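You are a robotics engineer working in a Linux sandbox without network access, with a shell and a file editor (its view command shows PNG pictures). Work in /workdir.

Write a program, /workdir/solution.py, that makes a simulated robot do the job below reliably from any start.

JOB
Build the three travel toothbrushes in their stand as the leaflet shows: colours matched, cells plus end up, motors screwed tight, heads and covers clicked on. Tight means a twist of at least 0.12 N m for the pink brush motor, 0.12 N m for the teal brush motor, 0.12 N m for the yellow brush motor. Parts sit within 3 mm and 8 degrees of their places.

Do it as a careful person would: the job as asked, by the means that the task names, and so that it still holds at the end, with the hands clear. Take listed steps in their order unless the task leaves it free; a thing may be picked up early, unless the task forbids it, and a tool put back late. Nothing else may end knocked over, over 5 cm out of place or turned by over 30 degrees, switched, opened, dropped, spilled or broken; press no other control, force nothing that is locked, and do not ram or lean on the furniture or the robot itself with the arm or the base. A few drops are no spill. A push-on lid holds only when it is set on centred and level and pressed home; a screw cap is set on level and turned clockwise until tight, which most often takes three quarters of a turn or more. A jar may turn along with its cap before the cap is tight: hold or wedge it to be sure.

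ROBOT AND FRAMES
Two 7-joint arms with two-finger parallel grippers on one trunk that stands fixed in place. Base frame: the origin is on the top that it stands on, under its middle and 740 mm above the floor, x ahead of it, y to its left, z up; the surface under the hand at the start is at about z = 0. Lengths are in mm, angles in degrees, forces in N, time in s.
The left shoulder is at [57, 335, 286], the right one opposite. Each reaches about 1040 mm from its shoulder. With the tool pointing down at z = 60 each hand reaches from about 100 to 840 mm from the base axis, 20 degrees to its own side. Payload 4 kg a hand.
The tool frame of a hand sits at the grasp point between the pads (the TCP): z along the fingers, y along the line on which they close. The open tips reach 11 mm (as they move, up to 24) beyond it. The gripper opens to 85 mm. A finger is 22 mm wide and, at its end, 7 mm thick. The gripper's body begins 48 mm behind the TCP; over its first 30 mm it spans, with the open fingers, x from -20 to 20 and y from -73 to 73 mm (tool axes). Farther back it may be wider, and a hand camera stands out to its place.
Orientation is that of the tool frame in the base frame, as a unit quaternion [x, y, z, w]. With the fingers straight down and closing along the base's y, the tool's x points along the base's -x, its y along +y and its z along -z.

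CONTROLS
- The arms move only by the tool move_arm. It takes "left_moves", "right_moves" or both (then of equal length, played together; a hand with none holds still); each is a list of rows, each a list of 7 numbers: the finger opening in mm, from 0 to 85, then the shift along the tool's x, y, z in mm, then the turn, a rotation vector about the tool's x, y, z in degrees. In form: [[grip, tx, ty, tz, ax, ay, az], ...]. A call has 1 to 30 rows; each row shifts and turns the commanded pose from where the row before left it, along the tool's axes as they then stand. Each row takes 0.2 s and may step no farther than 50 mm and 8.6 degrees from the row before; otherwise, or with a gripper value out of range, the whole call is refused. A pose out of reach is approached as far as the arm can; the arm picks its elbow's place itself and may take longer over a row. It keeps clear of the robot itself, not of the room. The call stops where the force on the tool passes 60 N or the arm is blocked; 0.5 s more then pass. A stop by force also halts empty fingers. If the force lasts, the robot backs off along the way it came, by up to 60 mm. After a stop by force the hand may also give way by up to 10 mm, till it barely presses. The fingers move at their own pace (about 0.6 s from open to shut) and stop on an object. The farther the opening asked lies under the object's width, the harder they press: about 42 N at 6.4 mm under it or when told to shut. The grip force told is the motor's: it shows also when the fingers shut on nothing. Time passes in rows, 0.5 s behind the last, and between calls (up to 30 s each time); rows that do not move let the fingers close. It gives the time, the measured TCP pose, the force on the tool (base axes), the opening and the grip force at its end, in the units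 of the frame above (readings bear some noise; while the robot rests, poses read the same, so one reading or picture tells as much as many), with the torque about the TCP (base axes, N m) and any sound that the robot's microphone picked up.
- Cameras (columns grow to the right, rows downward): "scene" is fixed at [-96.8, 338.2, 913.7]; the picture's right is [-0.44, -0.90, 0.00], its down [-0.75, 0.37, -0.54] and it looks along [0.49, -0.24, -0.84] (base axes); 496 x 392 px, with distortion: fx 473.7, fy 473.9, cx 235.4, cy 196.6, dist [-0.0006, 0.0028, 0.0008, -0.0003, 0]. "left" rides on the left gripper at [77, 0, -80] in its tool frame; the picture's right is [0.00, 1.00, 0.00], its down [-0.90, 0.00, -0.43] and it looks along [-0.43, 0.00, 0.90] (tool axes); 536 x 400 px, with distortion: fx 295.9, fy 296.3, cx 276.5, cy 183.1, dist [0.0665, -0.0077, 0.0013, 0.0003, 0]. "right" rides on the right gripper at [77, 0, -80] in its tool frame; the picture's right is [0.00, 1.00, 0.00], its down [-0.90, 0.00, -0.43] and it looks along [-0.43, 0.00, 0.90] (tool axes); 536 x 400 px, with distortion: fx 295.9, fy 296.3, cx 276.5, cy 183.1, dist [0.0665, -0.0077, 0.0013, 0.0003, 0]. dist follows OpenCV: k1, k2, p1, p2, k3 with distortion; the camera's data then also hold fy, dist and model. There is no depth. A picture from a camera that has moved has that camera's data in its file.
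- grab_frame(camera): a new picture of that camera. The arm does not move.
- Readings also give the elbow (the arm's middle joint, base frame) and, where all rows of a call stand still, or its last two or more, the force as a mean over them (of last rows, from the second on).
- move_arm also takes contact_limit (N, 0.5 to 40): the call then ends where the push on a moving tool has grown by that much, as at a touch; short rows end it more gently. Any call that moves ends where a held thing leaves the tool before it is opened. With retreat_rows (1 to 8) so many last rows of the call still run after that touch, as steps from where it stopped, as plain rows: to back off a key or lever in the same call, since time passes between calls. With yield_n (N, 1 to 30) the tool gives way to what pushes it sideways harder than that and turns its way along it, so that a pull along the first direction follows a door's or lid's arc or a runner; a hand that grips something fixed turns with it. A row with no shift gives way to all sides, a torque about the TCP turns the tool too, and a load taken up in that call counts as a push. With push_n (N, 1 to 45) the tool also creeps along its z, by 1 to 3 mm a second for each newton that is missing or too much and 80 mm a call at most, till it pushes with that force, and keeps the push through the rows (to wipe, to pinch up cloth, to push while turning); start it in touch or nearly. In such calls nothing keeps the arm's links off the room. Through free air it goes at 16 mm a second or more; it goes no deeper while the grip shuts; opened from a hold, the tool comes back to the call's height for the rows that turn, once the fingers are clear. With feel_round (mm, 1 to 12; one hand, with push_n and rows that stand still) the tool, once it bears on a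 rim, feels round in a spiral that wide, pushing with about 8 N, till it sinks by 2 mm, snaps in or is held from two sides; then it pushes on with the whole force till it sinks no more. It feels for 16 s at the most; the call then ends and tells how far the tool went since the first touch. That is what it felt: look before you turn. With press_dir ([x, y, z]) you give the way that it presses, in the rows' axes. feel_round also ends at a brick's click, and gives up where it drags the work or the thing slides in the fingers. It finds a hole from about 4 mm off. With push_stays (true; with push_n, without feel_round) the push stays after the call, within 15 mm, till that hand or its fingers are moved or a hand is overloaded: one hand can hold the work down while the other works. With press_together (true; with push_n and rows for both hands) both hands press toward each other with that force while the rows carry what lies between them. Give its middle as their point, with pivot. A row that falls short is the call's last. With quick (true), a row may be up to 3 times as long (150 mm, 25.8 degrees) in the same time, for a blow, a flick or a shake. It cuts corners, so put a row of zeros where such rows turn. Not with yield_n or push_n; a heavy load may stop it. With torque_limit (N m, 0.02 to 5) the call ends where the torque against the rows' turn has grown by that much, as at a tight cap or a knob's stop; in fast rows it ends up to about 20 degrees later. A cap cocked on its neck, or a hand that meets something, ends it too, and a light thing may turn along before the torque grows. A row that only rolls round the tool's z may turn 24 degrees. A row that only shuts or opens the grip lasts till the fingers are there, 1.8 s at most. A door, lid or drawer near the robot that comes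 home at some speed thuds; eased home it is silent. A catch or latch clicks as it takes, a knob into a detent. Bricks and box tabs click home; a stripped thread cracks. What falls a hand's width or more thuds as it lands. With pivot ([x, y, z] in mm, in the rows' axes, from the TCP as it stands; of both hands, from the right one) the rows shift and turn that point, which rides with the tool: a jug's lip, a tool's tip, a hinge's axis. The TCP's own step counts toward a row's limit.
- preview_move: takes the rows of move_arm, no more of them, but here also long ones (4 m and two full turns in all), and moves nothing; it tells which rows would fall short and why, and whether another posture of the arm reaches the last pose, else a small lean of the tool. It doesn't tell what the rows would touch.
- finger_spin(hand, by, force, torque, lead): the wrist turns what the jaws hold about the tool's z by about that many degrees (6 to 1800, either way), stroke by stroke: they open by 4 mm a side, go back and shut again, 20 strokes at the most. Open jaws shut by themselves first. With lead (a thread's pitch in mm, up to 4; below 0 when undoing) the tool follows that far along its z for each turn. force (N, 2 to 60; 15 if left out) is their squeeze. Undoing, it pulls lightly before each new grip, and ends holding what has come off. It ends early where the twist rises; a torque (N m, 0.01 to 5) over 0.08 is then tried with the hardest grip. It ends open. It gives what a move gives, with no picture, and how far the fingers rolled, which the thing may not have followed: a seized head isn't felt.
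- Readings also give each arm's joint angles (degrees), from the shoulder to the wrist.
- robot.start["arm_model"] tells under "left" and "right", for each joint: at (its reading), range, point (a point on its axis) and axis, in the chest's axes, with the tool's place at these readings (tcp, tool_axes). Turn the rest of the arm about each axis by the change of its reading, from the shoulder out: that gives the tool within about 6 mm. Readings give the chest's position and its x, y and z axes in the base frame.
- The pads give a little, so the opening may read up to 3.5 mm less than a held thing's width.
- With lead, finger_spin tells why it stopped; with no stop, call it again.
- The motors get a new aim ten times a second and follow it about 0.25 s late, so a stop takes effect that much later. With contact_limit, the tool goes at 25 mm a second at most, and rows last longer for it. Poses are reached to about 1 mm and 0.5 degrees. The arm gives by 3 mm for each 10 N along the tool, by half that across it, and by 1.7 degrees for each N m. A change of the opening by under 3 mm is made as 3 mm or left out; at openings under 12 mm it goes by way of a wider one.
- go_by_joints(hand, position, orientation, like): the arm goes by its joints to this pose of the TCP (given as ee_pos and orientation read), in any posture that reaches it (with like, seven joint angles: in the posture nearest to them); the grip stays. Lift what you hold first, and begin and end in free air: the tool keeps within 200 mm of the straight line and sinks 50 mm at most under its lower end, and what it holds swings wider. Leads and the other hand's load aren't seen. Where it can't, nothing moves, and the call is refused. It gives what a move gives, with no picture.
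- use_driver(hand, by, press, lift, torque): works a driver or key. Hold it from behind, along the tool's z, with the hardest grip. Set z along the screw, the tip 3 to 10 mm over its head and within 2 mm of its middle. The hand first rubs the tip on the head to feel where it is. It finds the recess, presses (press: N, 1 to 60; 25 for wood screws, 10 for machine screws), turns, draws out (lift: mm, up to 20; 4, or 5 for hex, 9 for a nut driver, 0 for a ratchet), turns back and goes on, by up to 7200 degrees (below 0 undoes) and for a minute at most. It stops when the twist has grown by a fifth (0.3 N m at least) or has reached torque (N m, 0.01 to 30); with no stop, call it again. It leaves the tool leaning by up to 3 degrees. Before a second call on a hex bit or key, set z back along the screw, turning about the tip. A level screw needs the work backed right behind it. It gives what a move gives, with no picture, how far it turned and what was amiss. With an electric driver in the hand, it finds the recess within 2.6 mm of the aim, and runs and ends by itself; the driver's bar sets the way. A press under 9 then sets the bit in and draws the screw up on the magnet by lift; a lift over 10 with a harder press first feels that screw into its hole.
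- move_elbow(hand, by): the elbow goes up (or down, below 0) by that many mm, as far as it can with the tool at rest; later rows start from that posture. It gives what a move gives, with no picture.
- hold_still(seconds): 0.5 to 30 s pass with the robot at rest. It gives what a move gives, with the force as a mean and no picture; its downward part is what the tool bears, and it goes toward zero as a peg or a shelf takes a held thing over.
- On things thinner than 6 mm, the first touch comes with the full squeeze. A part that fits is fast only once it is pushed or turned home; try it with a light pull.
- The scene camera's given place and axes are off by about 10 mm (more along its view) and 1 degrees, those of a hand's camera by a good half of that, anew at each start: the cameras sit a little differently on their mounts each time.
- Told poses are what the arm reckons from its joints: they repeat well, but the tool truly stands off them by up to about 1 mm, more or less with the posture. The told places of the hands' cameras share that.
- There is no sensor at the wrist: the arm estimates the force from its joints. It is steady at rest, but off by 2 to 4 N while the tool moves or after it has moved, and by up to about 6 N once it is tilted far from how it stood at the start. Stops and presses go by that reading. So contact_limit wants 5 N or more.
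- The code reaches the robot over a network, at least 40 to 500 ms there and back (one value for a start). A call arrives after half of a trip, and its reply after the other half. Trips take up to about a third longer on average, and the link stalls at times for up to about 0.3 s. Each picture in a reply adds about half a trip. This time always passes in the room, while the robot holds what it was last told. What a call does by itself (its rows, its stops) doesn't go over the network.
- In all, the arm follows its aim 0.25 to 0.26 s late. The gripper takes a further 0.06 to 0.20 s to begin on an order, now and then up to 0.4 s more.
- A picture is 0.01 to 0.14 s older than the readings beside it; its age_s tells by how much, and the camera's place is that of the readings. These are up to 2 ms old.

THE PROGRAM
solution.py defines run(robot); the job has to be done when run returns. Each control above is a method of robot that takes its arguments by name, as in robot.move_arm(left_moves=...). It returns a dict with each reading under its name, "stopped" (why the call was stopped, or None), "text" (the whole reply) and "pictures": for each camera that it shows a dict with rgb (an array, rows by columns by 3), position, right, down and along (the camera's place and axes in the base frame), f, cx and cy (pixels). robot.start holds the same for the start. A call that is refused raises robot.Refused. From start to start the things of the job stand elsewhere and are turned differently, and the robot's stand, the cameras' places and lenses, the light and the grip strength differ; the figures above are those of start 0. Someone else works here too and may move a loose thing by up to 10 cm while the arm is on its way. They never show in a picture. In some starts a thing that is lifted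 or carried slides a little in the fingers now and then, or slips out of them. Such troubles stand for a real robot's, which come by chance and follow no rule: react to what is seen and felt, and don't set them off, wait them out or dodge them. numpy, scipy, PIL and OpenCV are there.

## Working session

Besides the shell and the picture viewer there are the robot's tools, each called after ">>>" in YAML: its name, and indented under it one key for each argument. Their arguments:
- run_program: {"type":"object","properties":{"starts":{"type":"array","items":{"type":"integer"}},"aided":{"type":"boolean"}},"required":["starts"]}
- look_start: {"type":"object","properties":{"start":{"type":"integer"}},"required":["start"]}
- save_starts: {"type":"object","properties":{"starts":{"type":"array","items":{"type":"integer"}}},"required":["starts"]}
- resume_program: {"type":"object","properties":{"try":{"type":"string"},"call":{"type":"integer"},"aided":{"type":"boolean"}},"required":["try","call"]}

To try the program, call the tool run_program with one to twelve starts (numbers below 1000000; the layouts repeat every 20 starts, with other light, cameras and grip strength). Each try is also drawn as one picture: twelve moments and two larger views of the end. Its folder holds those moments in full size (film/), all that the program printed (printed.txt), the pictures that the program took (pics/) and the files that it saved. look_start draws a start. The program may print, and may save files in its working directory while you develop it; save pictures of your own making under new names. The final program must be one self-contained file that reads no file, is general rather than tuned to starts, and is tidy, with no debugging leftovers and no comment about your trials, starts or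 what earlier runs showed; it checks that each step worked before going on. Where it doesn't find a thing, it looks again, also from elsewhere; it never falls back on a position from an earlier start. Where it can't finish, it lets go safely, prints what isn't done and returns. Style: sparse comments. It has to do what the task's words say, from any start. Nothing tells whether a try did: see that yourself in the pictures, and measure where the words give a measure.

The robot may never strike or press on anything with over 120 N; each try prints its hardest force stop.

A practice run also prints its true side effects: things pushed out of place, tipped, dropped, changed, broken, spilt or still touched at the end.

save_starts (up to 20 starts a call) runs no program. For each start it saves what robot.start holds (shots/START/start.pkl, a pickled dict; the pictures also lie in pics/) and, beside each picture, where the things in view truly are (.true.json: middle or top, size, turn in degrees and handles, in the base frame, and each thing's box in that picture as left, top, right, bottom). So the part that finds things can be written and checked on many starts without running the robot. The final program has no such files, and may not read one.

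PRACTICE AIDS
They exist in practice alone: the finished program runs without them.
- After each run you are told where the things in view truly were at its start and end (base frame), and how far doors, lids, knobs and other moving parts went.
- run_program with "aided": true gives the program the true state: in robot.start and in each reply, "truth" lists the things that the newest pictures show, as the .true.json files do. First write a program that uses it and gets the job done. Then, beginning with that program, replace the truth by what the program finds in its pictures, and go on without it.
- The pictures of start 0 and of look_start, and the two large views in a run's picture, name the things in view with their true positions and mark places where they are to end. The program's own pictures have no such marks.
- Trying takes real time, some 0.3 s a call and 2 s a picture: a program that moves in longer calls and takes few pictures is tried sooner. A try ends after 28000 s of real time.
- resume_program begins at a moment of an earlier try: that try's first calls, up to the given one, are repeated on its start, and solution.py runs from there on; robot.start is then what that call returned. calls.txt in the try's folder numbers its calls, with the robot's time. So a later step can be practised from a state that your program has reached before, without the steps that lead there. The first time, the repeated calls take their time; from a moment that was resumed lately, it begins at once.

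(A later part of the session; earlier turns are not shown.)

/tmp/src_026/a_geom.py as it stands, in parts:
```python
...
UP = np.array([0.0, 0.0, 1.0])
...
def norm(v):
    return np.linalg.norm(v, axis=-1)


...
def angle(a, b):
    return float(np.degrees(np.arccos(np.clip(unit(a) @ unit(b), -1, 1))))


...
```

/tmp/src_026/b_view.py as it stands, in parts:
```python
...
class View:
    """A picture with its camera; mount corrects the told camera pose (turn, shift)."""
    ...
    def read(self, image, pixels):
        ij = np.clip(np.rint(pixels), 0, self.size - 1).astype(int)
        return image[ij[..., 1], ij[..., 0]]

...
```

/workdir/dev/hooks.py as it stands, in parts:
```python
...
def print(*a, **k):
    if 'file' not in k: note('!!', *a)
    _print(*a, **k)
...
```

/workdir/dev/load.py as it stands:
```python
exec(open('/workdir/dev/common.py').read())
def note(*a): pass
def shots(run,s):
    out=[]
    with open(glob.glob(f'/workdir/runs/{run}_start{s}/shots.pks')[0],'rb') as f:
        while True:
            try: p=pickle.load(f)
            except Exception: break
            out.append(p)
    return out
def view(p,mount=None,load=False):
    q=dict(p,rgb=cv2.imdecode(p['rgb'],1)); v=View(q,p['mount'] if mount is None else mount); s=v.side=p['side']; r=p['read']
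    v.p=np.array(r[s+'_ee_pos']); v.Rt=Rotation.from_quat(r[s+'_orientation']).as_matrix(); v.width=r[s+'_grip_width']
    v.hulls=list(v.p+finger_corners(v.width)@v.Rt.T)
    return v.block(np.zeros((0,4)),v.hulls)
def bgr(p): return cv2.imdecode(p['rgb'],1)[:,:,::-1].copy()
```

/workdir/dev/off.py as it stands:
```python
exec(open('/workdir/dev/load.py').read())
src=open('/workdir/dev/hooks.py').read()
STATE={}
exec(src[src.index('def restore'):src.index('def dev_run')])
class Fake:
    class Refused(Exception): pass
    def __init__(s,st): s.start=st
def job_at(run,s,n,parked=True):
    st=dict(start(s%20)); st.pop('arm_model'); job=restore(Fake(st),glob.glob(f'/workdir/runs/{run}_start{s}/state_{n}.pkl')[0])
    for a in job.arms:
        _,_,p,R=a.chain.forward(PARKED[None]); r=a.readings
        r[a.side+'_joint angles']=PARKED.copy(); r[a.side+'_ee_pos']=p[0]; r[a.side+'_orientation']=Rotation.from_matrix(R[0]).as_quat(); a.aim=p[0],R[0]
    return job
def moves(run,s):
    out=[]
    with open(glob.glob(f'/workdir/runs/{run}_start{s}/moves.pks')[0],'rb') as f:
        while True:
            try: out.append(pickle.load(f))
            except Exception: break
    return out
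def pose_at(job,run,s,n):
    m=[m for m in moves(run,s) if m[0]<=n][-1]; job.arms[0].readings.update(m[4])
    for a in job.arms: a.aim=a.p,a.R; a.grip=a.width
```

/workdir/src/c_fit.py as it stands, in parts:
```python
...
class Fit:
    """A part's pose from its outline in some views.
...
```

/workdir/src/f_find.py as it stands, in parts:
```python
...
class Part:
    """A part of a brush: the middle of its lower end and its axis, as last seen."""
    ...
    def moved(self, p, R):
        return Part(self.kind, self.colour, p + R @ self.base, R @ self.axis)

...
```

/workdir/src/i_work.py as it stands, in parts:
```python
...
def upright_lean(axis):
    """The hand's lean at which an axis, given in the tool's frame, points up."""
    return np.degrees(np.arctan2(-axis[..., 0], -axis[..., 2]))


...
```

View /tmp/o.png

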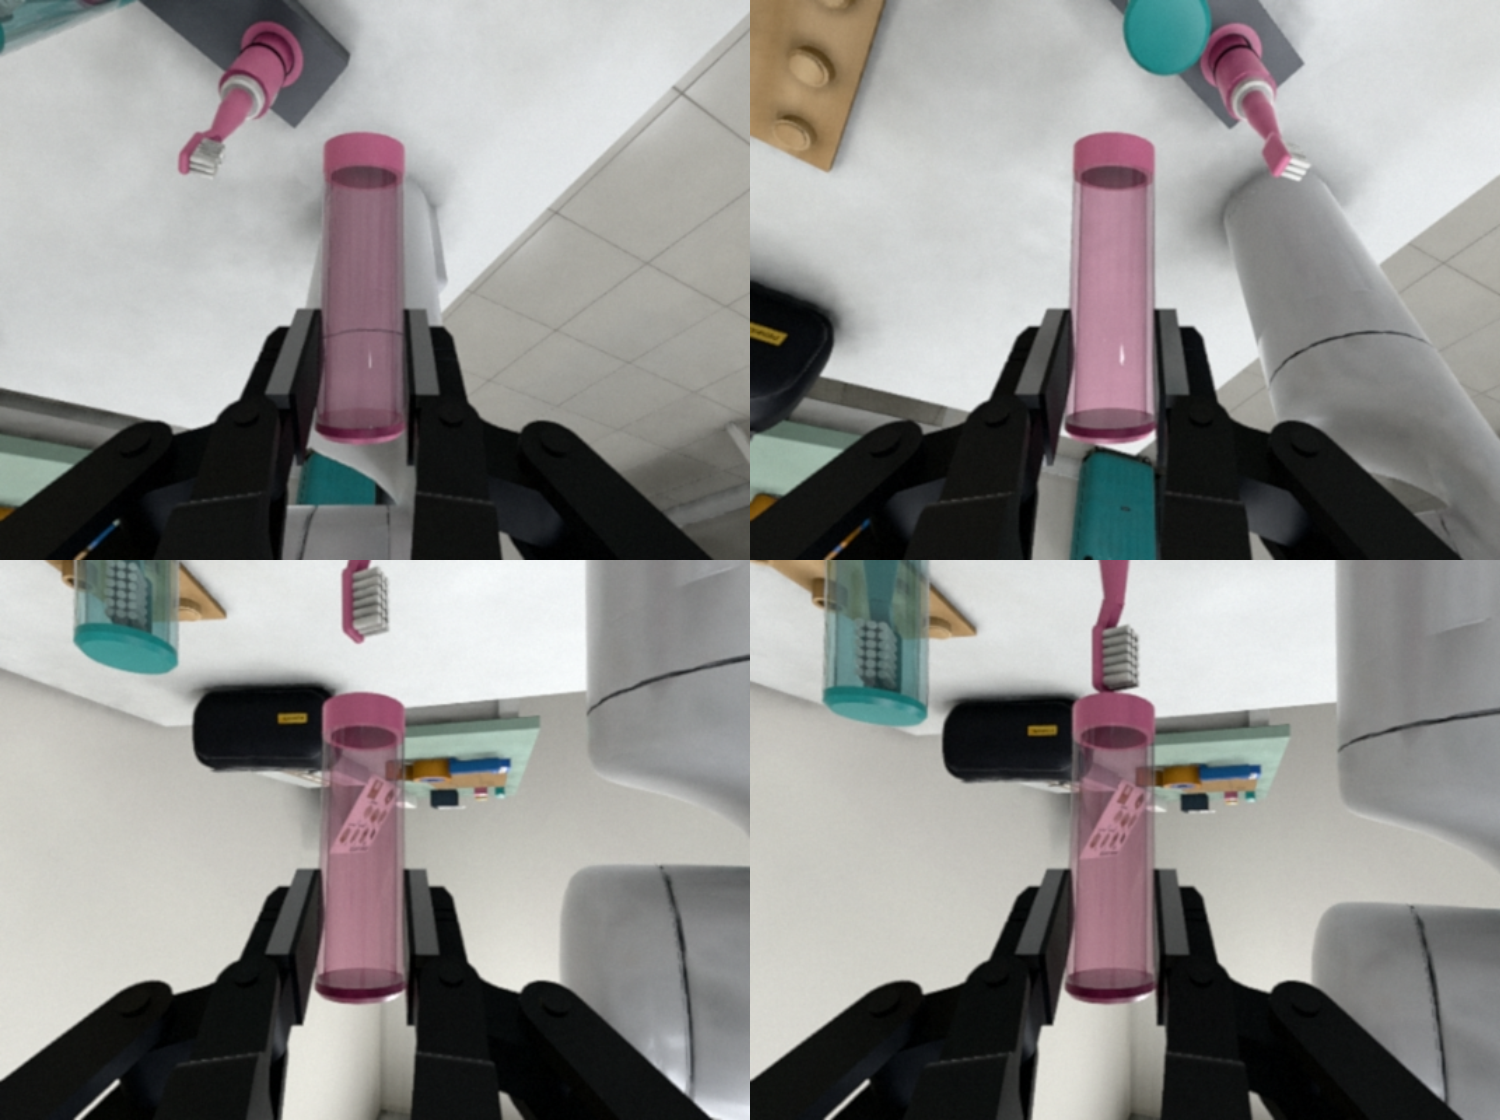

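```bash
cd /workdir; cat > /tmp/t43.py <<'E'
exec(open('/workdir/dev/off.py').read())
rows=[]
for d in sorted(glob.glob('/workdir/runs/02[468]_start*')):
    run,s=d.split('/')[-1].split('_start'); S=shots(run,int(s)); taken=None
    for i,p in enumerate(S):
        if p['stack'][0]=='pick' and p['load'] is not None: taken=p
        if p['stack'][0]=='check_load' and i+1<len(S) and S[i+1]['stack'][0]=='insert' and taken is not None:
            nx=S[i+1]
            for q in (p,):
                v=view(q); kind,col,base,axis=q['load']; load=Part(kind,col,base,axis); held=load.moved(v.p,v.Rt)
                c=held.base+held.shape.length/2*held.axis
                T=[t for t in (q['truth'] or []) if kind in t['name'] and norm(t['centre']-c)<12]
                if not T: continue
                t=T[0]
                rows.append((run,s,p['n'],kind,(t['centre']-c)@v.Rt,t['tilt'],angle(held.axis,UP),taken,p))
pickle.dump(rows,open('/tmp/loads.pkl','wb')); print(len(rows))
E
python3 /tmp/t43.py; cat > /tmp/t44.py <<'E'
exec(open('/workdir/dev/off.py').read())
rows=pickle.load(open('/tmp/loads.pkl','rb'))
def sight(p):
    v=view(p); v.depth[:]=1e4; v=View(dict(p,rgb=cv2.imdecode(p['rgb'],1)),p['mount']); w=view(p)
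    load=Part(*p['load']); held=load.moved(w.p,w.Rt)
    return Fit([v],held.shape,held.colour,held.base,held.axis,(3,.3,3,.3,5,.3),frame=w.Rt),load
res={}
for run,s,n,kind,off,tilt,vs,a,b in rows:
    fa,load=sight(a); fb,_=sight(b)
    res.setdefault(kind,[]).append(np.r_[fa.moved[[0,2,4]],fb.moved[[0,2,4]],off[[0,2]],tilt,vs,upright_lean(load.axis),fa.match,fb.match,int(run),int(s),n])
pickle.dump(res,open('/tmp/loads2.pkl','wb'))
np.set_printoptions(suppress=True,linewidth=200,precision=1)
for kind,r in res.items():
    r=np.array(r); d=r[:,3:6]-r[:,:3]
    print(kind,len(r),'abs med',np.median(r[:,3:6],0),'abs mad',1.48*np.median(abs(r[:,3:6]-np.median(r[:,3:6],0)),0),'rel med',np.median(d,0),'rel mad',1.48*np.median(abs(d),0))
    big=(abs(d[:,:2]).max(1)>1.2)|(abs(d[:,2])>2.5)|(abs(r[:,6:8]).max(1)>1.5)|(abs(r[:,8]-r[:,9])>2)
    for x,dd in zip(r[big],d[big]): print('   abs',x[3:6],'rel',dd,'true',x[6:8],'tilt',x[8:10],'lean',x[10:11],np.round(x[11:13],2).tolist(),x[13:])
E
python3 /tmp/t44.py
```

```text
347
handle 77 abs med [-0.6  0.3  0.2] abs mad [0.5 0.5 0.5] rel med [ 0.3 -0.1  0.3] rel mad [0.6 0.6 0.7]
   abs [ 1.3 -1.7 -1.6] rel [ 1.8 -2.3 -1.7] true [ 0.3 -1.2] tilt [0.  0.3] lean [-0.1] [0.56, 0.5] [ 24.  12. 194.]
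   abs [ 1.3 -0.9  3.9] rel [ 2.5 -1.5  3.7] true [-0.6  0. ] tilt [0.  0.1] lean [30.] [0.51, 0.53] [ 24.  15. 192.]
   abs [-0.9  0.   0.6] rel [-0.7  0.6  1.2] true [ 0.5 -1.5] tilt [0.  0.2] lean [-0.2] [0.44, 0.38] [ 24.   3. 197.]
   abs [-0.8  0.1  0.5] rel [ 0.1 -0.4  0.2] true [-0.4 -1.6] tilt [0.  0.1] lean [14.4] [0.41, 0.41] [ 26.  11. 151.]
   abs [-0.7  1.8  0.8] rel [-3.1  5.8  2.8] true [-0.5 -0.5] tilt [0.  0.3] lean [-0.1] [0.51, 0.44] [ 26.  16. 154.]
   abs [ 1.  -0.1 -0.2] rel [ 1.8 -1.9 -0.7] true [ 1.4 -0.5] tilt [0.  0.4] lean [-0.2] [0.46, 0.42] [ 26.  16. 193.]
   abs [-0.7  3.   1.1] rel [1.2 1.  0.6] true [0.4 0.6] tilt [0.  0.2] lean [-0.4] [0.63, 0.57] [ 26.  17. 112.]
   abs [ 3.7 -2.8 -2.9] rel [ 4.4 -3.2 -2.9] true [-0.1  2.3] tilt [0.  0.2] lean [0.1] [0.44, 0.38] [ 26.  18. 229.]
   abs [-2.4  2.  -0.3] rel [-0.7  0.2 -2.6] true [-0.8  0.8] tilt [1.  0.1] lean [47.] [0.66, 0.55] [ 26.  19. 297.]
   abs [-0.9 -0.   0.1] rel [-1.6  1.3  1.9] true [ 0.4 -1. ] tilt [0.  0.1] lean [-0.] [0.46, 0.58] [ 26.   9. 111.]
   abs [ 1.3 -0.9  0.2] rel [ 0.1 -0.1  0.4] true [ 1.8 -2.1] tilt [0.  0.1] lean [-0.1] [0.56, 0.59] [ 28. 101. 115.]
   abs [ 3.7 -2.2 -2.7] rel [ 5.1 -2.3 -2.5] true [ 4.5 10.2] tilt [1.  0.2] lean [14.8] [0.52, 0.36] [ 28. 102. 283.]
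   abs [-0.7  1.7  1. ] rel [ 1.3 -0.6  0.4] true [ 0.5 -0.8] tilt [0.  0.2] lean [0.] [0.49, 0.47] [ 28. 105. 111.]
   abs [-0.8  0.5  0.5] rel [ 0.1 -0.1  0.6] true [-0.1 -1.7] tilt [0.  0.1] lean [14.8] [0.5, 0.48] [ 28. 105. 155.]
   abs [-0.8  0.6  0.6] rel [ 0.2 -0.   0.7] true [-0.7 -2. ] tilt [0.  0.2] lean [14.8] [0.5, 0.47] [ 28. 105. 174.]
   abs [-2.1  3.  -2.5] rel [-1.8  1.6 -4.9] true [-1.5  1.7] tilt [3.  0.3] lean [44.9] [0.52, 0.6] [ 28. 105. 294.]
   abs [-2.   3.  -2.4] rel [-1.6  1.5 -4.9] true [-1.6  1.4] tilt [3. 0.] lean [44.9] [0.52, 0.64] [ 28. 105. 311.]
   abs [ 1.4 -1.3  1.6] rel [ 1.2 -1.2  1.6] true [ 0.9 -1.6] tilt [2.  0.2] lean [-0.3] [0.52, 0.55] [ 28. 115. 131.]
   abs [0.3 0.3 0.5] rel [0.5 0.  0.7] true [-0.4 -1.5] tilt [0.  0.1] lean [-0.3] [0.49, 0.49] [ 28. 115. 223.]
cell 75 abs med [ 1.6 -2.5 -1.7] abs mad [0.8 1.3 0.8] rel med [0.  0.1 0. ] rel mad [0.4 0.5 0.4]
   abs [ 2.6 -1.6  1.1] rel [0.5 1.  2.7] true [0.5 0.3] tilt [2.  0.6] lean [-0.2] [0.7, 0.66] [ 24.  12. 239.]
   abs [ 2.3 -1.   1.9] rel [0.2 1.7 3.5] true [0.9 1.1] tilt [3.  0.3] lean [-0.2] [0.7, 0.72] [ 24.  12. 258.]
   abs [ 0.1 -1.6 -4.5] rel [-0.9  1.6  2.5] true [ 0.2 -0.9] tilt [2.  0.9] lean [45.2] [0.77, 0.75] [ 24.  13. 435.]
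   abs [ 1.  -1.6 -1.5] rel [-0.9  2.3  0.8] true [ 0.2 -0.2] tilt [1.  1.1] lean [14.7] [0.77, 0.85] [ 24.  15. 239.]
   abs [ 1.2 -3.  -2.2] rel [ 0.7 -1.  -0.6] true [-0.1 -1.8] tilt [0.  0.8] lean [0.4] [0.66, 0.67] [ 26.  15. 250.]
   abs [ 2.  -3.5 -2.5] rel [-0.  -1.3 -4.5] true [ 0.  -0.3] tilt [1.  1.2] lean [14.8] [0.56, 0.84] [ 26.  15. 297.]
   abs [ 2.1 -3.1 -1.2] rel [ 0.9 -1.8  0.6] true [0.  0.2] tilt [0.  0.5] lean [-0.] [0.66, 0.61] [ 26.  16. 274.]
   abs [-1.5 -0.5 -5.3] rel [-0.8  1.8 -0.7] true [-1.1  0.6] tilt [2.  1.1] lean [44.4] [0.87, 0.75] [ 26.  16. 405.]
   abs [ 1.8  2.1 -4.5] rel [-0.3  1.5  1.1] true [1.5 1.6] tilt [1.  0.6] lean [44.8] [0.83, 0.79] [ 26.  17. 410.]
   abs [ 1.7 -0.5  1.6] rel [0.4 2.  2.8] true [0.4 0.8] tilt [3.  1.1] lean [-0.1] [0.7, 0.67] [ 26.  19. 403.]
   abs [ 2.4 -0.8  3. ] rel [1.  1.7 4.2] true [1.  0.9] tilt [4. 1.] lean [-0.1] [0.7, 0.71] [ 26.  19. 424.]
   abs [ 1.2 -2.1 -1.3] rel [-0.8  1.3  0.3] true [-0.4  0.5] tilt [1.  0.9] lean [0.1] [0.71, 0.65] [ 28. 100. 245.]
   abs [ 1.2 -1.5 -0.8] rel [-1.2  2.1  0.7] true [-0.9 -0.9] tilt [1.  0.5] lean [-0.1] [0.85, 0.77] [ 28. 101. 243.]
   abs [-0.9 -0.1 -0.2] rel [-1.3  1.6  0.9] true [ 0.9 -0.6] tilt [1.  0.8] lean [14.1] [0.71, 0.73] [ 28. 102. 415.]
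   abs [ 1.6 -2.2 -0.5] rel [0.  1.4 1.3] true [ 0.4 -1.3] tilt [1.  0.7] lean [-0.3] [0.71, 0.7] [ 28. 105. 371.]
   abs [ 2.6 -3.4 -3.3] rel [-0.4  0.2  0.1] true [ 1.2 -1.8] tilt [2. 1.] lean [15.7] [0.73, 0.78] [ 28. 106. 247.]
   abs [ 0.7 -0.6 -1.2] rel [-0.4  1.3  0.3] true [ 0.6 -0.9] tilt [1.  0.1] lean [-0.6] [0.59, 0.58] [ 28. 106. 337.]
   abs [ 0.9 -1.3 -1.3] rel [ 2.  -3.1 -1.2] true [1.  0.2] tilt [1.  1.1] lean [14.6] [0.71, 0.62] [ 28. 108. 281.]
   abs [ 2.5 -2.2 -0.2] rel [1.2 0.4 1.4] true [ 1.3 -0.6] tilt [2.  0.2] lean [0.1] [0.65, 0.64] [ 28. 115. 271.]
   abs [-0.2 -1.1 -1.8] rel [-0.9  1.4  0.3] true [ 0.1 -1.3] tilt [1.  0.3] lean [0.6] [0.88, 0.89] [ 28. 119. 291.]
ring 71 abs med [ 0.8 -1.6 -2.9] abs mad [0.4 0.6 0.4] rel med [-0. -0. -0.] rel mad [0.4 0.4 0.4]
   abs [ 0.3 -3.8 -3.8] rel [-0.4 -2.1 -1.1] true [ 0.2 -4.1] tilt [1.  0.8] lean [0.9] [0.64, 0.68] [ 26.  16. 447.]
   abs [ 1.1 -3.3 -2.8] rel [ 1.1 -2.1  0.7] true [ 0.6 -3.1] tilt [1.  1.3] lean [-0.1] [0.52, 0.71] [ 26.  16. 485.]
   abs [ 0.1 -1.3 -3. ] rel [-0.3 -0.  -0.5] true [-0.8 -2.3] tilt [1.  0.9] lean [0.5] [0.59, 0.74] [ 26.  17. 450.]
   abs [-0.  -1.  -2.7] rel [-0.1  0.7 -0.9] true [-0.5 -2. ] tilt [2.  1.5] lean [-0.3] [0.54, 0.71] [ 26.  17. 491.]
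   abs [-0.8 -0.5 -2.9] rel [-0.9  1.2 -1. ] true [-1. -2.] tilt [1.  0.5] lean [-0.4] [0.54, 0.72] [ 26.  17. 532.]
   abs [ 0.5 -1.8 -0.8] rel [ 0.4 -0.7  4.1] true [-0.3 -1.1] tilt [1. 1.] lean [0.2] [0.5, 0.54] [ 26.  19. 597.]
   abs [-0.5 -3.9 -2.8] rel [-0.6 -2.8  0.5] true [-0.5 -3.2] tilt [1.  0.6] lean [-0.5] [0.49, 0.65] [ 26.  19. 634.]
   abs [ 0.7 -2.  -3.7] rel [-0.  -0.3 -0.5] true [ 1.7 -0.5] tilt [1. 0.] lean [1.1] [0.68, 0.75] [ 28. 102. 492.]
   abs [ 0.2 -1.8 -3.6] rel [-0.4 -0.2 -0.2] true [ 0.  -1.6] tilt [3.  1.3] lean [1.5] [0.69, 0.7] [ 28. 105. 542.]
   abs [ 0.3 -1.6 -4.2] rel [ 0.1 -0.2 -0.1] true [-0.8 -2.3] tilt [1.  0.9] lean [1.] [0.56, 0.67] [ 28. 105. 585.]
motor 47 abs med [-1.5  2.3  1.8] abs mad [0.6 0.7 1.6] rel med [ 0.  -0.1  0.1] rel mad [0.4 0.7 1.1]
   abs [-2.3  2.1  5.1] rel [-0.5  0.3  3.5] true [-0.8 -0.5] tilt [2.  1.4] lean [59.3] [0.65, 0.68] [ 24.  13. 635.]
   abs [-1.1  0.8  1.5] rel [ 0.6 -0.7  1.5] true [-0.3 -1.6] tilt [1.  0.6] lean [60.5] [0.64, 0.59] [ 24.  14. 491.]
   abs [  4.8  -1.5 -15.3] rel [-0.7  2.8  0.1] true [0.2 1.6] tilt [2.  1.3] lean [14.8] [0.8, 0.76] [ 26.  10. 805.]
   abs [-1.5  1.9  3.6] rel [-0.   0.1  0.6] true [-1.1  0.2] tilt [4. 2.] lean [57.5] [0.62, 0.51] [ 26.  17. 715.]
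   abs [-1.1  3.8  4.6] rel [ 0.2 -1.   2.5] true [0.3 1.8] tilt [2.  0.6] lean [43.2] [0.7, 0.52] [ 28. 102. 580.]
   abs [-0.7  2.5 -0. ] rel [ 0.8 -1.2 -0.4] true [-0.5  0.8] tilt [2.  0.7] lean [43.9] [0.74, 0.61] [ 28. 105. 709.]
   abs [-1.   3.2  5.9] rel [0.8 0.4 4.6] true [-0.3  0.3] tilt [0.  0.7] lean [59.4] [0.61, 0.57] [ 28. 115. 525.]
head 42 abs med [0.3 0.3 0.5] abs mad [0.7 1.4 2.2] rel med [ 0.1 -0.4  0.4] rel mad [0.9 1.6 1.7]
   abs [-0.1  0.5  0.3] rel [-2.2  3.5 -1.2] true [-1.   0.4] tilt [0.  0.2] lean [15.1] [0.33, 0.69] [ 24.  11. 939.]
   abs [ 0.6  2.1 -1. ] rel [ 1.   0.6 -0.9] true [2.1 0.5] tilt [6.  0.5] lean [15.3] [0.49, 0.61] [  24.   11. 1034.]
   abs [ 1.  -2.8  2.6] rel [ 1.5 -5.2  4.9] true [-0.3 -1.3] tilt [1.  0.7] lean [15.] [0.59, 0.7] [ 24.  12. 967.]
   abs [-0.6  0.5  0.1] rel [ 0.3 -1.4  0.8] true [-0.9 -0.6] tilt [1.  0.7] lean [15.1] [0.61, 0.73] [  24.   13. 1001.]
   abs [ 2.9 -3.1  1.6] rel [ 1.8 -2.5  3.2] true [-0.2  1.4] tilt [5.  1.1] lean [45.7] [0.62, 0.61] [  24.   13. 1197.]
   abs [ 0.8  1.3 -3.9] rel [ 1.2 -4.2  4.9] true [0.  0.2] tilt [1.  0.7] lean [0.1] [0.73, 0.72] [ 24.   3. 923.]
   abs [ 0.5  1.3 -2.2] rel [ 1.1 -3.4  3.5] true [-0.3  1.5] tilt [1.  0.6] lean [0.1] [0.39, 0.51] [ 24.   9. 947.]
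   abs [ 1.4  1.3 -4.1] rel [-0.1  1.6 -2.1] true [ 0.  -0.9] tilt [0.  0.5] lean [-0.] [0.5, 0.54] [ 26.  10. 998.]
   abs [ 0.   0.1 -0.4] rel [-1.5  2.8 -1.9] true [-1.1  0.4] tilt [1.  0.4] lean [15.2] [0.38, 0.7] [ 26.  11. 995.]
   abs [-0.1  1.2 -2.3] rel [ 0.8 -2.  -1. ] true [ 0.8 -0.4] tilt [0.  0.5] lean [15.1] [0.7, 0.72] [ 26.  17. 919.]
   abs [ 0.5  0.5 -0.7] rel [ 0.6 -1.6  2.6] true [-0.4  1.3] tilt [1.  0.5] lean [15.2] [0.47, 0.61] [  26.   18. 1110.]
   abs [-1.5 -0.4  3.7] rel [-0.6 -0.4  2.5] true [-1.5  0.2] tilt [1.  0.9] lean [15.1] [0.36, 0.62] [  26.   19. 1048.]
   abs [-0.8  1.9  2.6] rel [-1.7  2.2  2.2] true [ 0.1 -0. ] tilt [1.  0.7] lean [15.4] [0.32, 0.58] [  26.   19. 1142.]
   abs [ 1.9 -2.   0.4] rel [ 1.2 -2.2  2.2] true [0.4 1. ] tilt [1.  0.6] lean [15.] [0.41, 0.69] [ 26.   9. 923.]
   abs [ 1.5  0.2 -0.9] rel [-0.3 -2.8  6.4] true [-0.1 -0.3] tilt [1.  1.3] lean [0.3] [0.35, 0.42] [ 28. 101. 940.]
   abs [ 0.3  1.8 -2.4] rel [ 0.2  1.7 -2.7] true [0.4 0.8] tilt [1.  0.6] lean [14.6] [0.44, 0.79] [ 28. 102. 954.]
   abs [ 1.3 -0.2 -3. ] rel [ 1.  -2.4 -0. ] true [0.3 0.5] tilt [1. 1.] lean [15.] [0.42, 0.72] [  28.  102. 1001.]
   abs [ 2.7  3.2 -6.3] rel [ 1.2  1.9 -2.2] true [-0.6  2.8] tilt [1.  0.8] lean [-0.1] [0.73, 0.79] [  28.  105. 1162.]
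   abs [ 0.1 -0.7  1.6] rel [ 0.5 -1.2  0.8] true [0.8 0. ] tilt [0.  0.7] lean [14.9] [0.57, 0.67] [ 28. 106. 879.]
   abs [-0.1  1.1  1.1] rel [-0.7  0.5  2.7] true [ 0.5 -0.3] tilt [1.  0.6] lean [15.] [0.58, 0.67] [ 28. 106. 923.]
   abs [-0.9  1.7  2.8] rel [-0.8  1.  -1.1] true [-1.3  1.5] tilt [0.  0.5] lean [14.7] [0.61, 0.76] [ 28. 108. 985.]
   abs [ 1.3 -2.3  3.4] rel [ 3.5 -4.3  4.8] true [-1.4  1.3] tilt [3.  0.9] lean [15.3] [0.17, 0.46] [  28.  115. 1079.]
   abs [-0.1  0.6  0.9] rel [-1.   1.9 -1.8] true [ 0.3 -0.1] tilt [0.  0.3] lean [15.3] [0.61, 0.84] [ 28. 119. 861.]
cover 35 abs med [-0.3  0.8 -1.5] abs mad [0.7 0.8 1.1] rel med [ 0.3 -0.6 -2.3] rel mad [0.6 1.  3.4]
   abs [-0.8  0.9  0.5] rel [ 0.8 -0.6 -2.7] true [-0.3  0.1] tilt [2.  0.4] lean [46.4] [0.58, 0.68] [  24.   12. 1049.]
   abs [-0.5  0.8  0.8] rel [-0.2 -0.7  3. ] true [ 0.3 -0.3] tilt [1.  0.4] lean [61.] [0.59, 0.46] [  24.   13. 1245.]
   abs [-0.4  0.3 -1.6] rel [ 1.  -1.7 -4.1] true [-0.1  0.3] tilt [1.  0.6] lean [45.7] [0.82, 0.87] [  24.   13. 1407.]
   abs [ 1.1 -0.8 -1.2] rel [ 1.8 -2.  -3.7] true [0.3 0.6] tilt [1. 0.] lean [43.6] [0.61, 0.78] [  26.   10. 1074.]
   abs [ 0.5  0.7 -2.5] rel [ 0.6 -0.7 -2.3] true [ 1.5 -0.7] tilt [3.  0.1] lean [61.1] [0.68, 0.67] [  26.   11. 1162.]
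   abs [ 0.3  0.1 -0.6] rel [ 1.2 -2.3 -5.5] true [0.4 0.5] tilt [1.  0.4] lean [43.2] [0.78, 0.65] [  26.   11. 1284.]
   abs [-1.7  1.3  0.7] rel [ 0.4 -1.1 -4.9] true [-0.8  0.3] tilt [1.  0.5] lean [43.8] [0.62, 0.67] [  26.   16. 1217.]
   abs [ 1.   0.  -1.2] rel [ 1.3 -2.6 -4.8] true [0.8 0.1] tilt [0.  0.6] lean [45.8] [0.76, 0.87] [  26.   16. 1549.]
   abs [-0.2  2.3 -2.2] rel [-0.1  1.2 -2.8] true [ 0.3 -0.2] tilt [1.  0.5] lean [60.8] [0.61, 0.89] [  26.   17. 1071.]
   abs [ 0.2 -0.4 -1.2] rel [ 1.4 -2.2 -4.2] true [ 0.5 -0.3] tilt [0.  0.5] lean [45.8] [0.84, 0.87] [  26.   17. 1135.]
   abs [ 0.  -1.  -1.3] rel [ 0.8 -1.4 -1.5] true [ 1.4 -4.1] tilt [1.  0.4] lean [-0.3] [0.54, 0.58] [  28.  101. 1087.]
   abs [-0.5  0.5 -1.8] rel [-0.1 -0.8 -0.8] true [ 1.6 -0.6] tilt [1.  0.1] lean [-59.2] [0.79, 0.72] [  28.  106. 1206.]
   abs [-0.5  2.4 -3.5] rel [ 0.4  1.8 -2.8] true [-0.9 -0.5] tilt [1.  0.5] lean [61.1] [0.72, 0.77] [  28.  108. 1214.]
   abs [ 0.1 -0.4 -3.8] rel [ 0.7 -0.9 -3.5] true [-0.3 -1.2] tilt [2.  0.6] lean [61.1] [0.52, 0.63] [  28.  115. 1132.]
   abs [ 0.3  1.3 -6.2] rel [-0.   0.3 -6.1] true [0.7 0.1] tilt [5.  0.4] lean [61.1] [0.74, 0.83] [  28.  115. 1275.]
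   abs [ 0.3  1.5 -6.4] rel [ 0.   0.5 -6.3] true [0.7 0.6] tilt [5.  0.6] lean [61.1] [0.74, 0.83] [  28.  115. 1293.]
   abs [-0.6 -0.9 -1.1] rel [ 0.8 -2.1 -3.7] true [-0.2 -0.6] tilt [1.  0.2] lean [45.8] [0.63, 0.67] [  28.  119. 1055.]
```

```bash
cd /workdir && ls src dev && wc -l src/*.py && cat src/g_arm.py
```

```text
dev:
build.sh
cal0.py
common.py
data.py
ed.py
exp.sh
hooks.py
lab.py
lg.sh
lib0.py
load.py
m0.npy
meas.py
mont.py
off.py
replay.py
sheet.py
t_col.py
t_find.py
t_fit.py
t_gauge.py
t_kin.py
t_slide.py
tab.py
twist.py
z.py

src:
a_geom.py
b_view.py
c_fit.py
d_kin.py
e_body.py
f_find.py
g_arm.py
h_job.py
i_work.py
   84 src/a_geom.py
  121 src/b_view.py
  214 src/c_fit.py
   90 src/d_kin.py
   76 src/e_body.py
  365 src/f_find.py
  363 src/g_arm.py
  150 src/h_job.py
  491 src/i_work.py
 1954 total


# ---------------------------------------------------------------- the room and the arms in it

class Room:
    """All that is known to stand around the robot. Until it has been looked at, a low ceiling of things is assumed."""

    def __init__(self):
        self.fixtures = mast()
        self.walls = []
        self.headroom = 310.0
        self.stand = self.busy = None
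        self.boards, self.loose, self.brushes, self.arms = [], [], [], []

    def floor(self, points):
        z = np.zeros(len(points))
        for board in self.boards:
            z[board.under(points)] = Board.top
        z[self.stand.under(points)] = DECK
        return z

    def put_stand(self, stand):
        self.stand = stand
        for brush in self.brushes:
            brush.base, brush.axis = at(stand.socket(brush.colour), 0), UP

    def tall(self, arm, skip=()):
        """Spheres round what may stand in the way of an arm or its view: all but the stand and the boards.

        The busy arm counts as parked, as it will be when the other one moves.
        """
        others = [other.spheres(PARKED if other is self.busy else None) for other in self.arms if other is not arm]
        parts = [part.spheres() for part in self.loose + self.brushes if part not in skip]
        return np.vstack([self.fixtures] + others + parts)

    def spheres(self, arm, skip=()):
        pegs = [rod(at(peg, 8), at(peg, 15), 10.5) for board in self.boards for peg in board.pegs
                if all(norm((peg - part.base)[:2]) > 12 for part in skip)]
        flat = [thing.spheres() for thing in self.boards + [self.stand] if thing]
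        return np.vstack([self.tall(arm, skip), arm.column] + pegs + flat)


class Arm:
    """One arm: its readings, the pose that it was last told, and ways to move it safely."""

    def __init__(self, robot, side, room, readings):
        self.robot, self.side, self.room, self.readings = robot, side, room, readings
        self.chain = Chain(robot.start, side)
        self.column = rod(at(self.chain.shoulder, 0), self.chain.shoulder, LINK)
        self.mount = np.zeros(6)
        self.load, self.sighted = None, None
        self.snapped, self.balks = False, 0
        self.grip = min(85.0, self.width)
        self.aim = self.p, self.R

    p = property(lambda self: np.array(self.readings[self.side + "_ee_pos"]))
    R = property(lambda self: Rotation.from_quat(self.readings[self.side + "_orientation"]).as_matrix())
    q = property(lambda self: np.array(self.readings[self.side + "_joint angles"]))
    width = property(lambda self: self.readings[self.side + "_grip_width"])
    force = property(lambda self: np.array(self.readings[self.side + "_contact_force"]))
    moment = property(lambda self: np.array(self.readings[self.side + "_moment"]))

    def spheres(self, q=None):
        q = np.array([self.q if q is None else q])
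        _, _, p, R = self.chain.forward(q)
        hand = p + np.array([(0, 0, 0), (0, 30, -60), (0, -30, -60), (50, 0, -90), (45, 0, -140)]) @ R[0].T
        return np.vstack([self.column, balls(link_points(self.chain, q), LINK), balls(hand, 58.0)])

    def note(self, reply, may_stop=False):
        self.readings.update(reply)
        self.snapped |= "snap" in reply["text"]
        short = "out of reach" in reply["text"]
        if reply["stopped"] or short:
            self.aim = self.p, self.R
        if self.load is not None and "left the tool" in reply["text"]:
            self.load = None
            raise Trouble("the part slipped out of the fingers")
        if reply["stopped"] and not may_stop:
            raise Trouble(f"the {self.side} arm was stopped: {reply['stopped']}")
        if short:
            raise Balk(f"the {self.side} arm fell short")
        return bool(reply["stopped"])

    # ---- short moves

    def play(self, steps, **limits):
        """Runs steps (shift, turn) in the tool's axes; tells whether one of the limits ended them."""
        for k in range(0, len(steps), 30):
            rows = [[float(self.grip)] + [float(v) for v in step] for step in steps[k:k + 30]]
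            reply = self.robot.move_arm(**{self.side + "_moves": rows}, **limits)
            for row in rows:
                p, R = self.aim
                self.aim = p + R @ row[1:4], R @ Rotation.from_rotvec(row[4:], degrees=True).as_matrix()
            if self.note(reply, may_stop=bool(limits)):
                return True
        return False

    def slide(self, p, R=None, step=25.0, rest=2, **limits):
        p0, R0 = self.aim
        swing = Rotation.from_matrix(R0.T @ (R0 if R is None else R)).as_rotvec(degrees=True)
        n = int(max(norm(p - p0) / step, norm(swing) / 7)) + 1
        steps = [np.r_[(p - p0) @ R0 @ turn(swing, norm(swing) * k / n), swing] / n for k in range(n)]
        return self.play(steps + [np.zeros(6)] * rest, **limits)

    def jaws(self, width):
        if width != self.grip:
            self.grip = width
            self.play([np.zeros(6)] * 2)

    def pose_for(self, point, axis):
        """The pose next to the aim in which the load's lower end is at a point, along an axis."""
        R = self.aim[1]
        now = R @ self.load.axis
        R = turn(np.cross(now, axis), angle(now, axis)) @ R
        return point - R @ self.load.base, R

    def settle(self, point, tip=np.zeros(3)):
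        """Takes out what is left between a point of the tool and its place."""
        for _ in range(3):
            miss = point - self.p - self.R @ tip
            if norm(miss) > 6:
                raise Trouble(f"the {self.side} hand doesn't get to its place")
            if norm(miss[:2]) < 0.3 and abs(miss[2]) < 0.8:
                break
            self.slide(self.aim[0] + 0.85 * miss, rest=1)

    def feel(self, p, step=5.0, limit=7):
        """Goes straight to a point; tells whether something held it up. A short push tells a touch from noise."""
        while self.slide(p, step=step, rest=1, contact_limit=limit):
            here, left = self.p, p - self.aim[0]
            if norm(left) < 1.5:
                break
            push = min(3.0, norm(left))
            self.slide(self.aim[0] + push * unit(left), step=2)
            note('   felt', r1(here), r1(self.p - here), r1(self.force))  # dev
            if (self.p - here) @ unit(left) < 0.6 * push:
                return True
        return False

    def ease(self):
        """Takes the push off what the hand bears on."""
        self.slide(at(self.aim[0], self.p[2] + 0.5), step=3, rest=1)

    def rise(self):
        """Straight up, until the hand and its load are above the things near it."""
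        heights = np.arange(0, 250, 10.0)
        p, R = self.aim
        gap, low = self.hand_gaps(p + np.outer(heights, UP), np.tile(R, (len(heights), 1, 1)))
        free = np.minimum(gap, low - self.room.headroom)
        if free[0] < 6:
            self.slide(p + heights[np.minimum(free, 12).argmax()] * UP, step=18, rest=0)

    # ---- clearances and postures

    def hand_gaps(self, p, R, width=None, skip=(), most=40.0):
        """With a width, the gaps of the bare hand opened that far; else of the hand as it is."""
        return hand_gaps(p, R, width or self.width, None if width else self.load,
                         self.room.spheres(self, skip), self.room.walls, most)

    def link_gaps(self, q):
        points = link_points(self.chain, q)
        spheres = self.room.tall(self)
        spheres = spheres[spheres[:, 2] + spheres[:, 3] > points[..., 2].min() - LINK - 40]
        gaps = [(cdist(points[:, k], spheres[:, :3]) - spheres[:, 3]).min(1) - 8 for k in range(points.shape[1])]
        gaps += [offset - (points @ normal).max(1) for normal, offset in self.room.walls]
        return np.min(gaps + [points[..., 2].min(1) - 30], 0) - LINK

    def shifted(self, q, shift):
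        """The postures that these become when the tool goes straight by a shift, and whether it can."""
        _, _, p, R = self.chain.forward(q)
        for share in np.linspace(0, 1, int(np.max(norm(shift)) / 50) + 2)[1:]:
            q, good = self.chain.follow(q, p + share * shift, R, rounds=2)
        return q, good & (self.chain.slack(q) > 3) & (q[:, 5] > 8)

    def can_roll(self, q, roll, **hand):
        """Whether there is room in these postures to roll the tool by an angle."""
        _, _, p, R = self.chain.forward(q)
        free = np.ones(len(q), bool)
        for _ in range(roll // 15):
            R = R @ turn(UP, 15)
            q, good = self.chain.follow(q, p, R, rounds=2)
            free &= good & (self.chain.slack(q) > 15) & (self.link_gaps(q) > 10)
            free &= self.hand_gaps(p, R, most=5.0, **hand)[0] > 2
        return free

    def options(self, p, R, cost, near, hover=0.0, least=0.0, pull=0.006, **hand):
        """Safe postures for these poses, best first, as (cost, posture, pose's number).

        The postures are those at hover above the poses, from where the hand can come straight down.
        """
        hover = np.broadcast_to(hover, len(p))
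        gap, live = np.full(len(p), 14.0), np.arange(len(p))
        for share in (0, 0.15, 0.35, 0.65, 1) if hover.any() else (0,):
            here, low = self.hand_gaps(p[live] + np.outer(share * hover[live], UP), R[live], most=14.0, **hand)
            gap[live] = np.minimum(gap[live], here)
            live = live[(gap[live] > 0) & (low > least)]
            if not len(live):
                return []
        q, k = self.chain.postures(p[live], R[live], np.arange(-75, 76, 15.0))
        good = (self.chain.slack(q) > 5) & (q[:, 5] > 12)
        q, k = q[good], live[k[good]]
        if not len(q):
            return []
        tight = np.minimum(q - self.chain.low, self.chain.high - q)
        cost = (cost[k] + 3 * (1 - gap[k] / 14) ** 2 + pull * norm(q - near) + (ramp(tight, 20, 0) ** 2).sum(1)
                + ramp(q[:, 5], 35, 10) + ramp(q[:, 1], 5, -25) + (q[:, 2] / 90) ** 2)
        found = []
        for chunk in np.array_split(np.argsort(cost), len(q) // 250 + 1):
            above, good = self.shifted(q[chunk], np.outer(hover[k[chunk]], UP))
            links = np.minimum(self.link_gaps(q[chunk]), self.link_gaps(above))
            total = cost[chunk] + 2 * ramp(links, 45, 0) ** 2
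            found += [(total[n], above[n], k[chunk[n]]) for n in np.nonzero(good & (links > 0))[0]]
            if len(found) > 200:
                break
        return sorted(found, key=lambda option: option[0])

    # ---- long moves

    def route(self, goal):
        """Postures to go by, straight in the joints, that keep the arm and its load clear; if any are found."""
        def gaps(q):
            gap, low = self.hand_gaps(*self.chain.forward(q)[2:], most=30.0)
            return np.min([gap, low - self.room.headroom, self.link_gaps(q) + 15], 0)

        start, legs = self.q, {}
        need = min(4.0, *gaps(np.array([start, goal]))) - 1.5

        def cost(stops):
            total = 0.0
            for a, b in zip(stops, stops[1:]):
                key = a.tobytes() + b.tobytes()
                if key not in legs:
                    gap = gaps(np.linspace(a, b, int(norm(b - a) / 2.5) + 2))
                    legs[key] = np.inf if gap.min() < need else 15 + norm(b - a) + 25 * (ramp(gap, 30, 0) ** 2).sum()
                total += legs[key]
                if total == np.inf:
                    break
            return total

        def raised(q):
            above, good = self.shifted(np.tile(q, (3, 1)), np.outer([50, 130, 260], UP))
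            return [[]] + [[a] for a in above[good]]

        ways = [[start, goal]]
        if cost(ways[0]) > 45 + norm(goal - start):
            ends = list(itertools.product(raised(start), raised(goal)))
            ways = [[start] + a + b + [goal] for a, b in ends]
            rng = np.random.default_rng(0)
            while min(map(cost, ways)) == np.inf and len(ways) < 150:
                a, b = ends[rng.integers(len(ends))]
                via = (start + goal) / 2 + rng.uniform() * (PARKED - (start + goal) / 2) * [1, 1, 1, 1, 1, 1, 0]
                ways.append([start] + a + [np.clip(via + rng.normal(0, 12, 7), self.chain.low + 8, self.chain.high - 8)] + b + [goal])
        best = min(ways, key=cost)
        return best[1:] if cost(best) < np.inf else []

    def leg(self, q, splits=3):
        _, _, path, tools = self.chain.forward(np.linspace(self.q, q, 16))
        stray = norm(path - np.linspace(path[0], path[-1], 16)).max()
        if not splits or (stray < 140 and path[:, 2].min() > min(path[0, 2], path[-1, 2]) - 30):
            try:
                reply = self.robot.go_by_joints(hand=self.side, position=path[-1].tolist(), like=q.tolist(),
                                                orientation=Rotation.from_matrix(tools[-1]).as_quat().tolist())
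                self.aim = path[-1], tools[-1]
                self.note(reply)
                return
            except self.robot.Refused as refusal:
                if not splits:
                    raise Balk(f"the {self.side} arm can't go there: {refusal}")
        self.leg((self.q + q) / 2, splits - 1)
        self.leg(q, splits - 1)

    def travel(self, *goals):
        """Goes to the first of these postures to which there is a clear way."""
        if abs(self.q - goals[0]).max() < 0.5:
            return
        self.rise()
        way = []
        for _ in range(4):
            if goals and not way:
                way = self.route(goals[0])
                goals = [q for q in goals if norm(q - goals[0]) > 30]
        if not way:
            raise Balk(f"the {self.side} arm finds no clear way")
        for q in way:
            self.leg(q)

    def park(self):
        if abs(self.q - PARKED).max() > 12:
            self.travel(PARKED)

    # ---- looking

    def look(self, skip=(), at_load=False, pic=None):
        """A picture, with what hides the parts in skip (or the load) marked in it."""
        view = View(pic or self.robot.grab_frame(camera=self.side)["pictures"][self.side], self.mount)
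        view.arm = self
        view.hulls = list(self.p + finger_corners(self.width) @ self.R.T)
        if self.load is not None and not at_load:
            held = self.load.moved(self.p, self.R)
            view.hulls += [np.vstack([circle(held.base, held.axis, h, max(r0, r1) + 1, 12)[0] for h in (h0, h1)])
                           for h0, r0, h1, r1, _ in held.shape.cones]
        if at_load:
            return view
        view.robot = np.vstack([self.column] + [arm.spheres() for arm in self.room.arms if arm is not self])
        return view.block(self.room.tall(self, skip), view.hulls)

    def sight_load(self, view):
        held = self.load.moved(self.p, self.R)
        return Fit([view], held.shape, held.colour, held.base, held.axis, (3, 0.3, 3, 0.3, 5, 0.3), frame=self.R)

    def check_load(self):
        """Looks whether the load still sits in the fingers where it is thought to, or as it looked when taken."""
        fit, before = self.sight_load(self.look(at_load=True)), self.sighted
        sight = unit(self.load.middle - CAMERA)

        def amount(slid):
            return max(norm(np.cross(slid[:3], sight)) / 3, norm(slid[:3]) / 9, abs(slid[4]) / 8)

        slid = min(fit.moved, fit.moved - before.moved, key=amount)
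        note('   load', r1(slid), 'amount', r1(amount(slid), 2), 'match', round(before.match, 2), round(fit.match, 2), fit.count, 'width', self.width)  # dev
        if amount(slid) > 1 or fit.match < 0.4 * before.match:
            middle = self.load.middle + slid[:3]
            self.load.axis = turn((0, 1, 0), slid[4]) @ self.load.axis
            self.load.base = middle - self.load.shape.middle * self.load.axis
            raise Trouble(f"the {self.load.name} has slid in the fingers")

    def viewpoints(self, target, skip, near, ranges=(175, 240), slant=28.0, size=16.0):
        """Safe postures from which a point is in clear view, best first, with the line of sight of each."""
        rays = unit([(-0.25, 0, 1), (-0.25, 0.42, 1), (-0.25, -0.42, 1)])
        if self.load is not None:
            held = self.load.spheres()
            clear = (norm(np.cross(held[:, None, :3] - CAMERA, rays)) - held[:, 3:]).min(0)
            rays = rays[clear >= min(size, clear.max()) - 1]
        else:
            rays = rays[:1]
        frames = np.array([hand_frame(yaw, lean) for yaw in range(0, 360, 15) for lean in (-15, 0, 15, 30, 45)])
        f, r, d = lattice(range(len(frames)), range(len(rays)), ranges).astype(int).T
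        R = frames[f]
        sight = np.einsum("nkl,nl->nk", R, rays[r])
        eye = target - d[:, None] * sight
        tall = self.room.tall(self, skip)
        tall = tall[norm(tall[:, :3] - target) < max(ranges) + 60]
        offset = tall[:, :3] - target
        along = np.clip(-sight @ offset.T, 0, d[:, None])
        miss = np.sqrt(np.maximum((offset ** 2).sum(1) + along * (along + 2 * sight @ offset.T), 0)) - tall[:, 3]
        cost = (4 * ramp(miss.min(1, initial=99), size, -4) + ((np.degrees(np.arccos(-sight[:, 2])) - slant) / 22) ** 2
                + (d - ranges[0]) / 90)
        found = self.options(eye - R @ CAMERA, R, cost, near, least=self.room.headroom + 8)
        return [(c, q, sight[k]) for c, q, k in found]

    def inspect(self, target, skip, near=None, **how):
        """Two pictures of a point from different sides, the last from close to the posture near."""
        found = self.viewpoints(target, skip, self.q if near is None else near, **how)
        if not found:
            raise Balk(f"the {self.side} hand gets no view of the place")
        _, q, sight = found[0]
        aside = sorted(found, key=lambda o: o[0] + 0.004 * norm(o[1] - q) + 5 * ramp(angle(o[2], sight), 42, 10))
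        views = []
        for options in (found, aside) if near is None else (aside, found):
            self.travel(*[option[1] for option in options])
            self.play([np.zeros(6)])
            views.append(self.look(skip))
        return views
```

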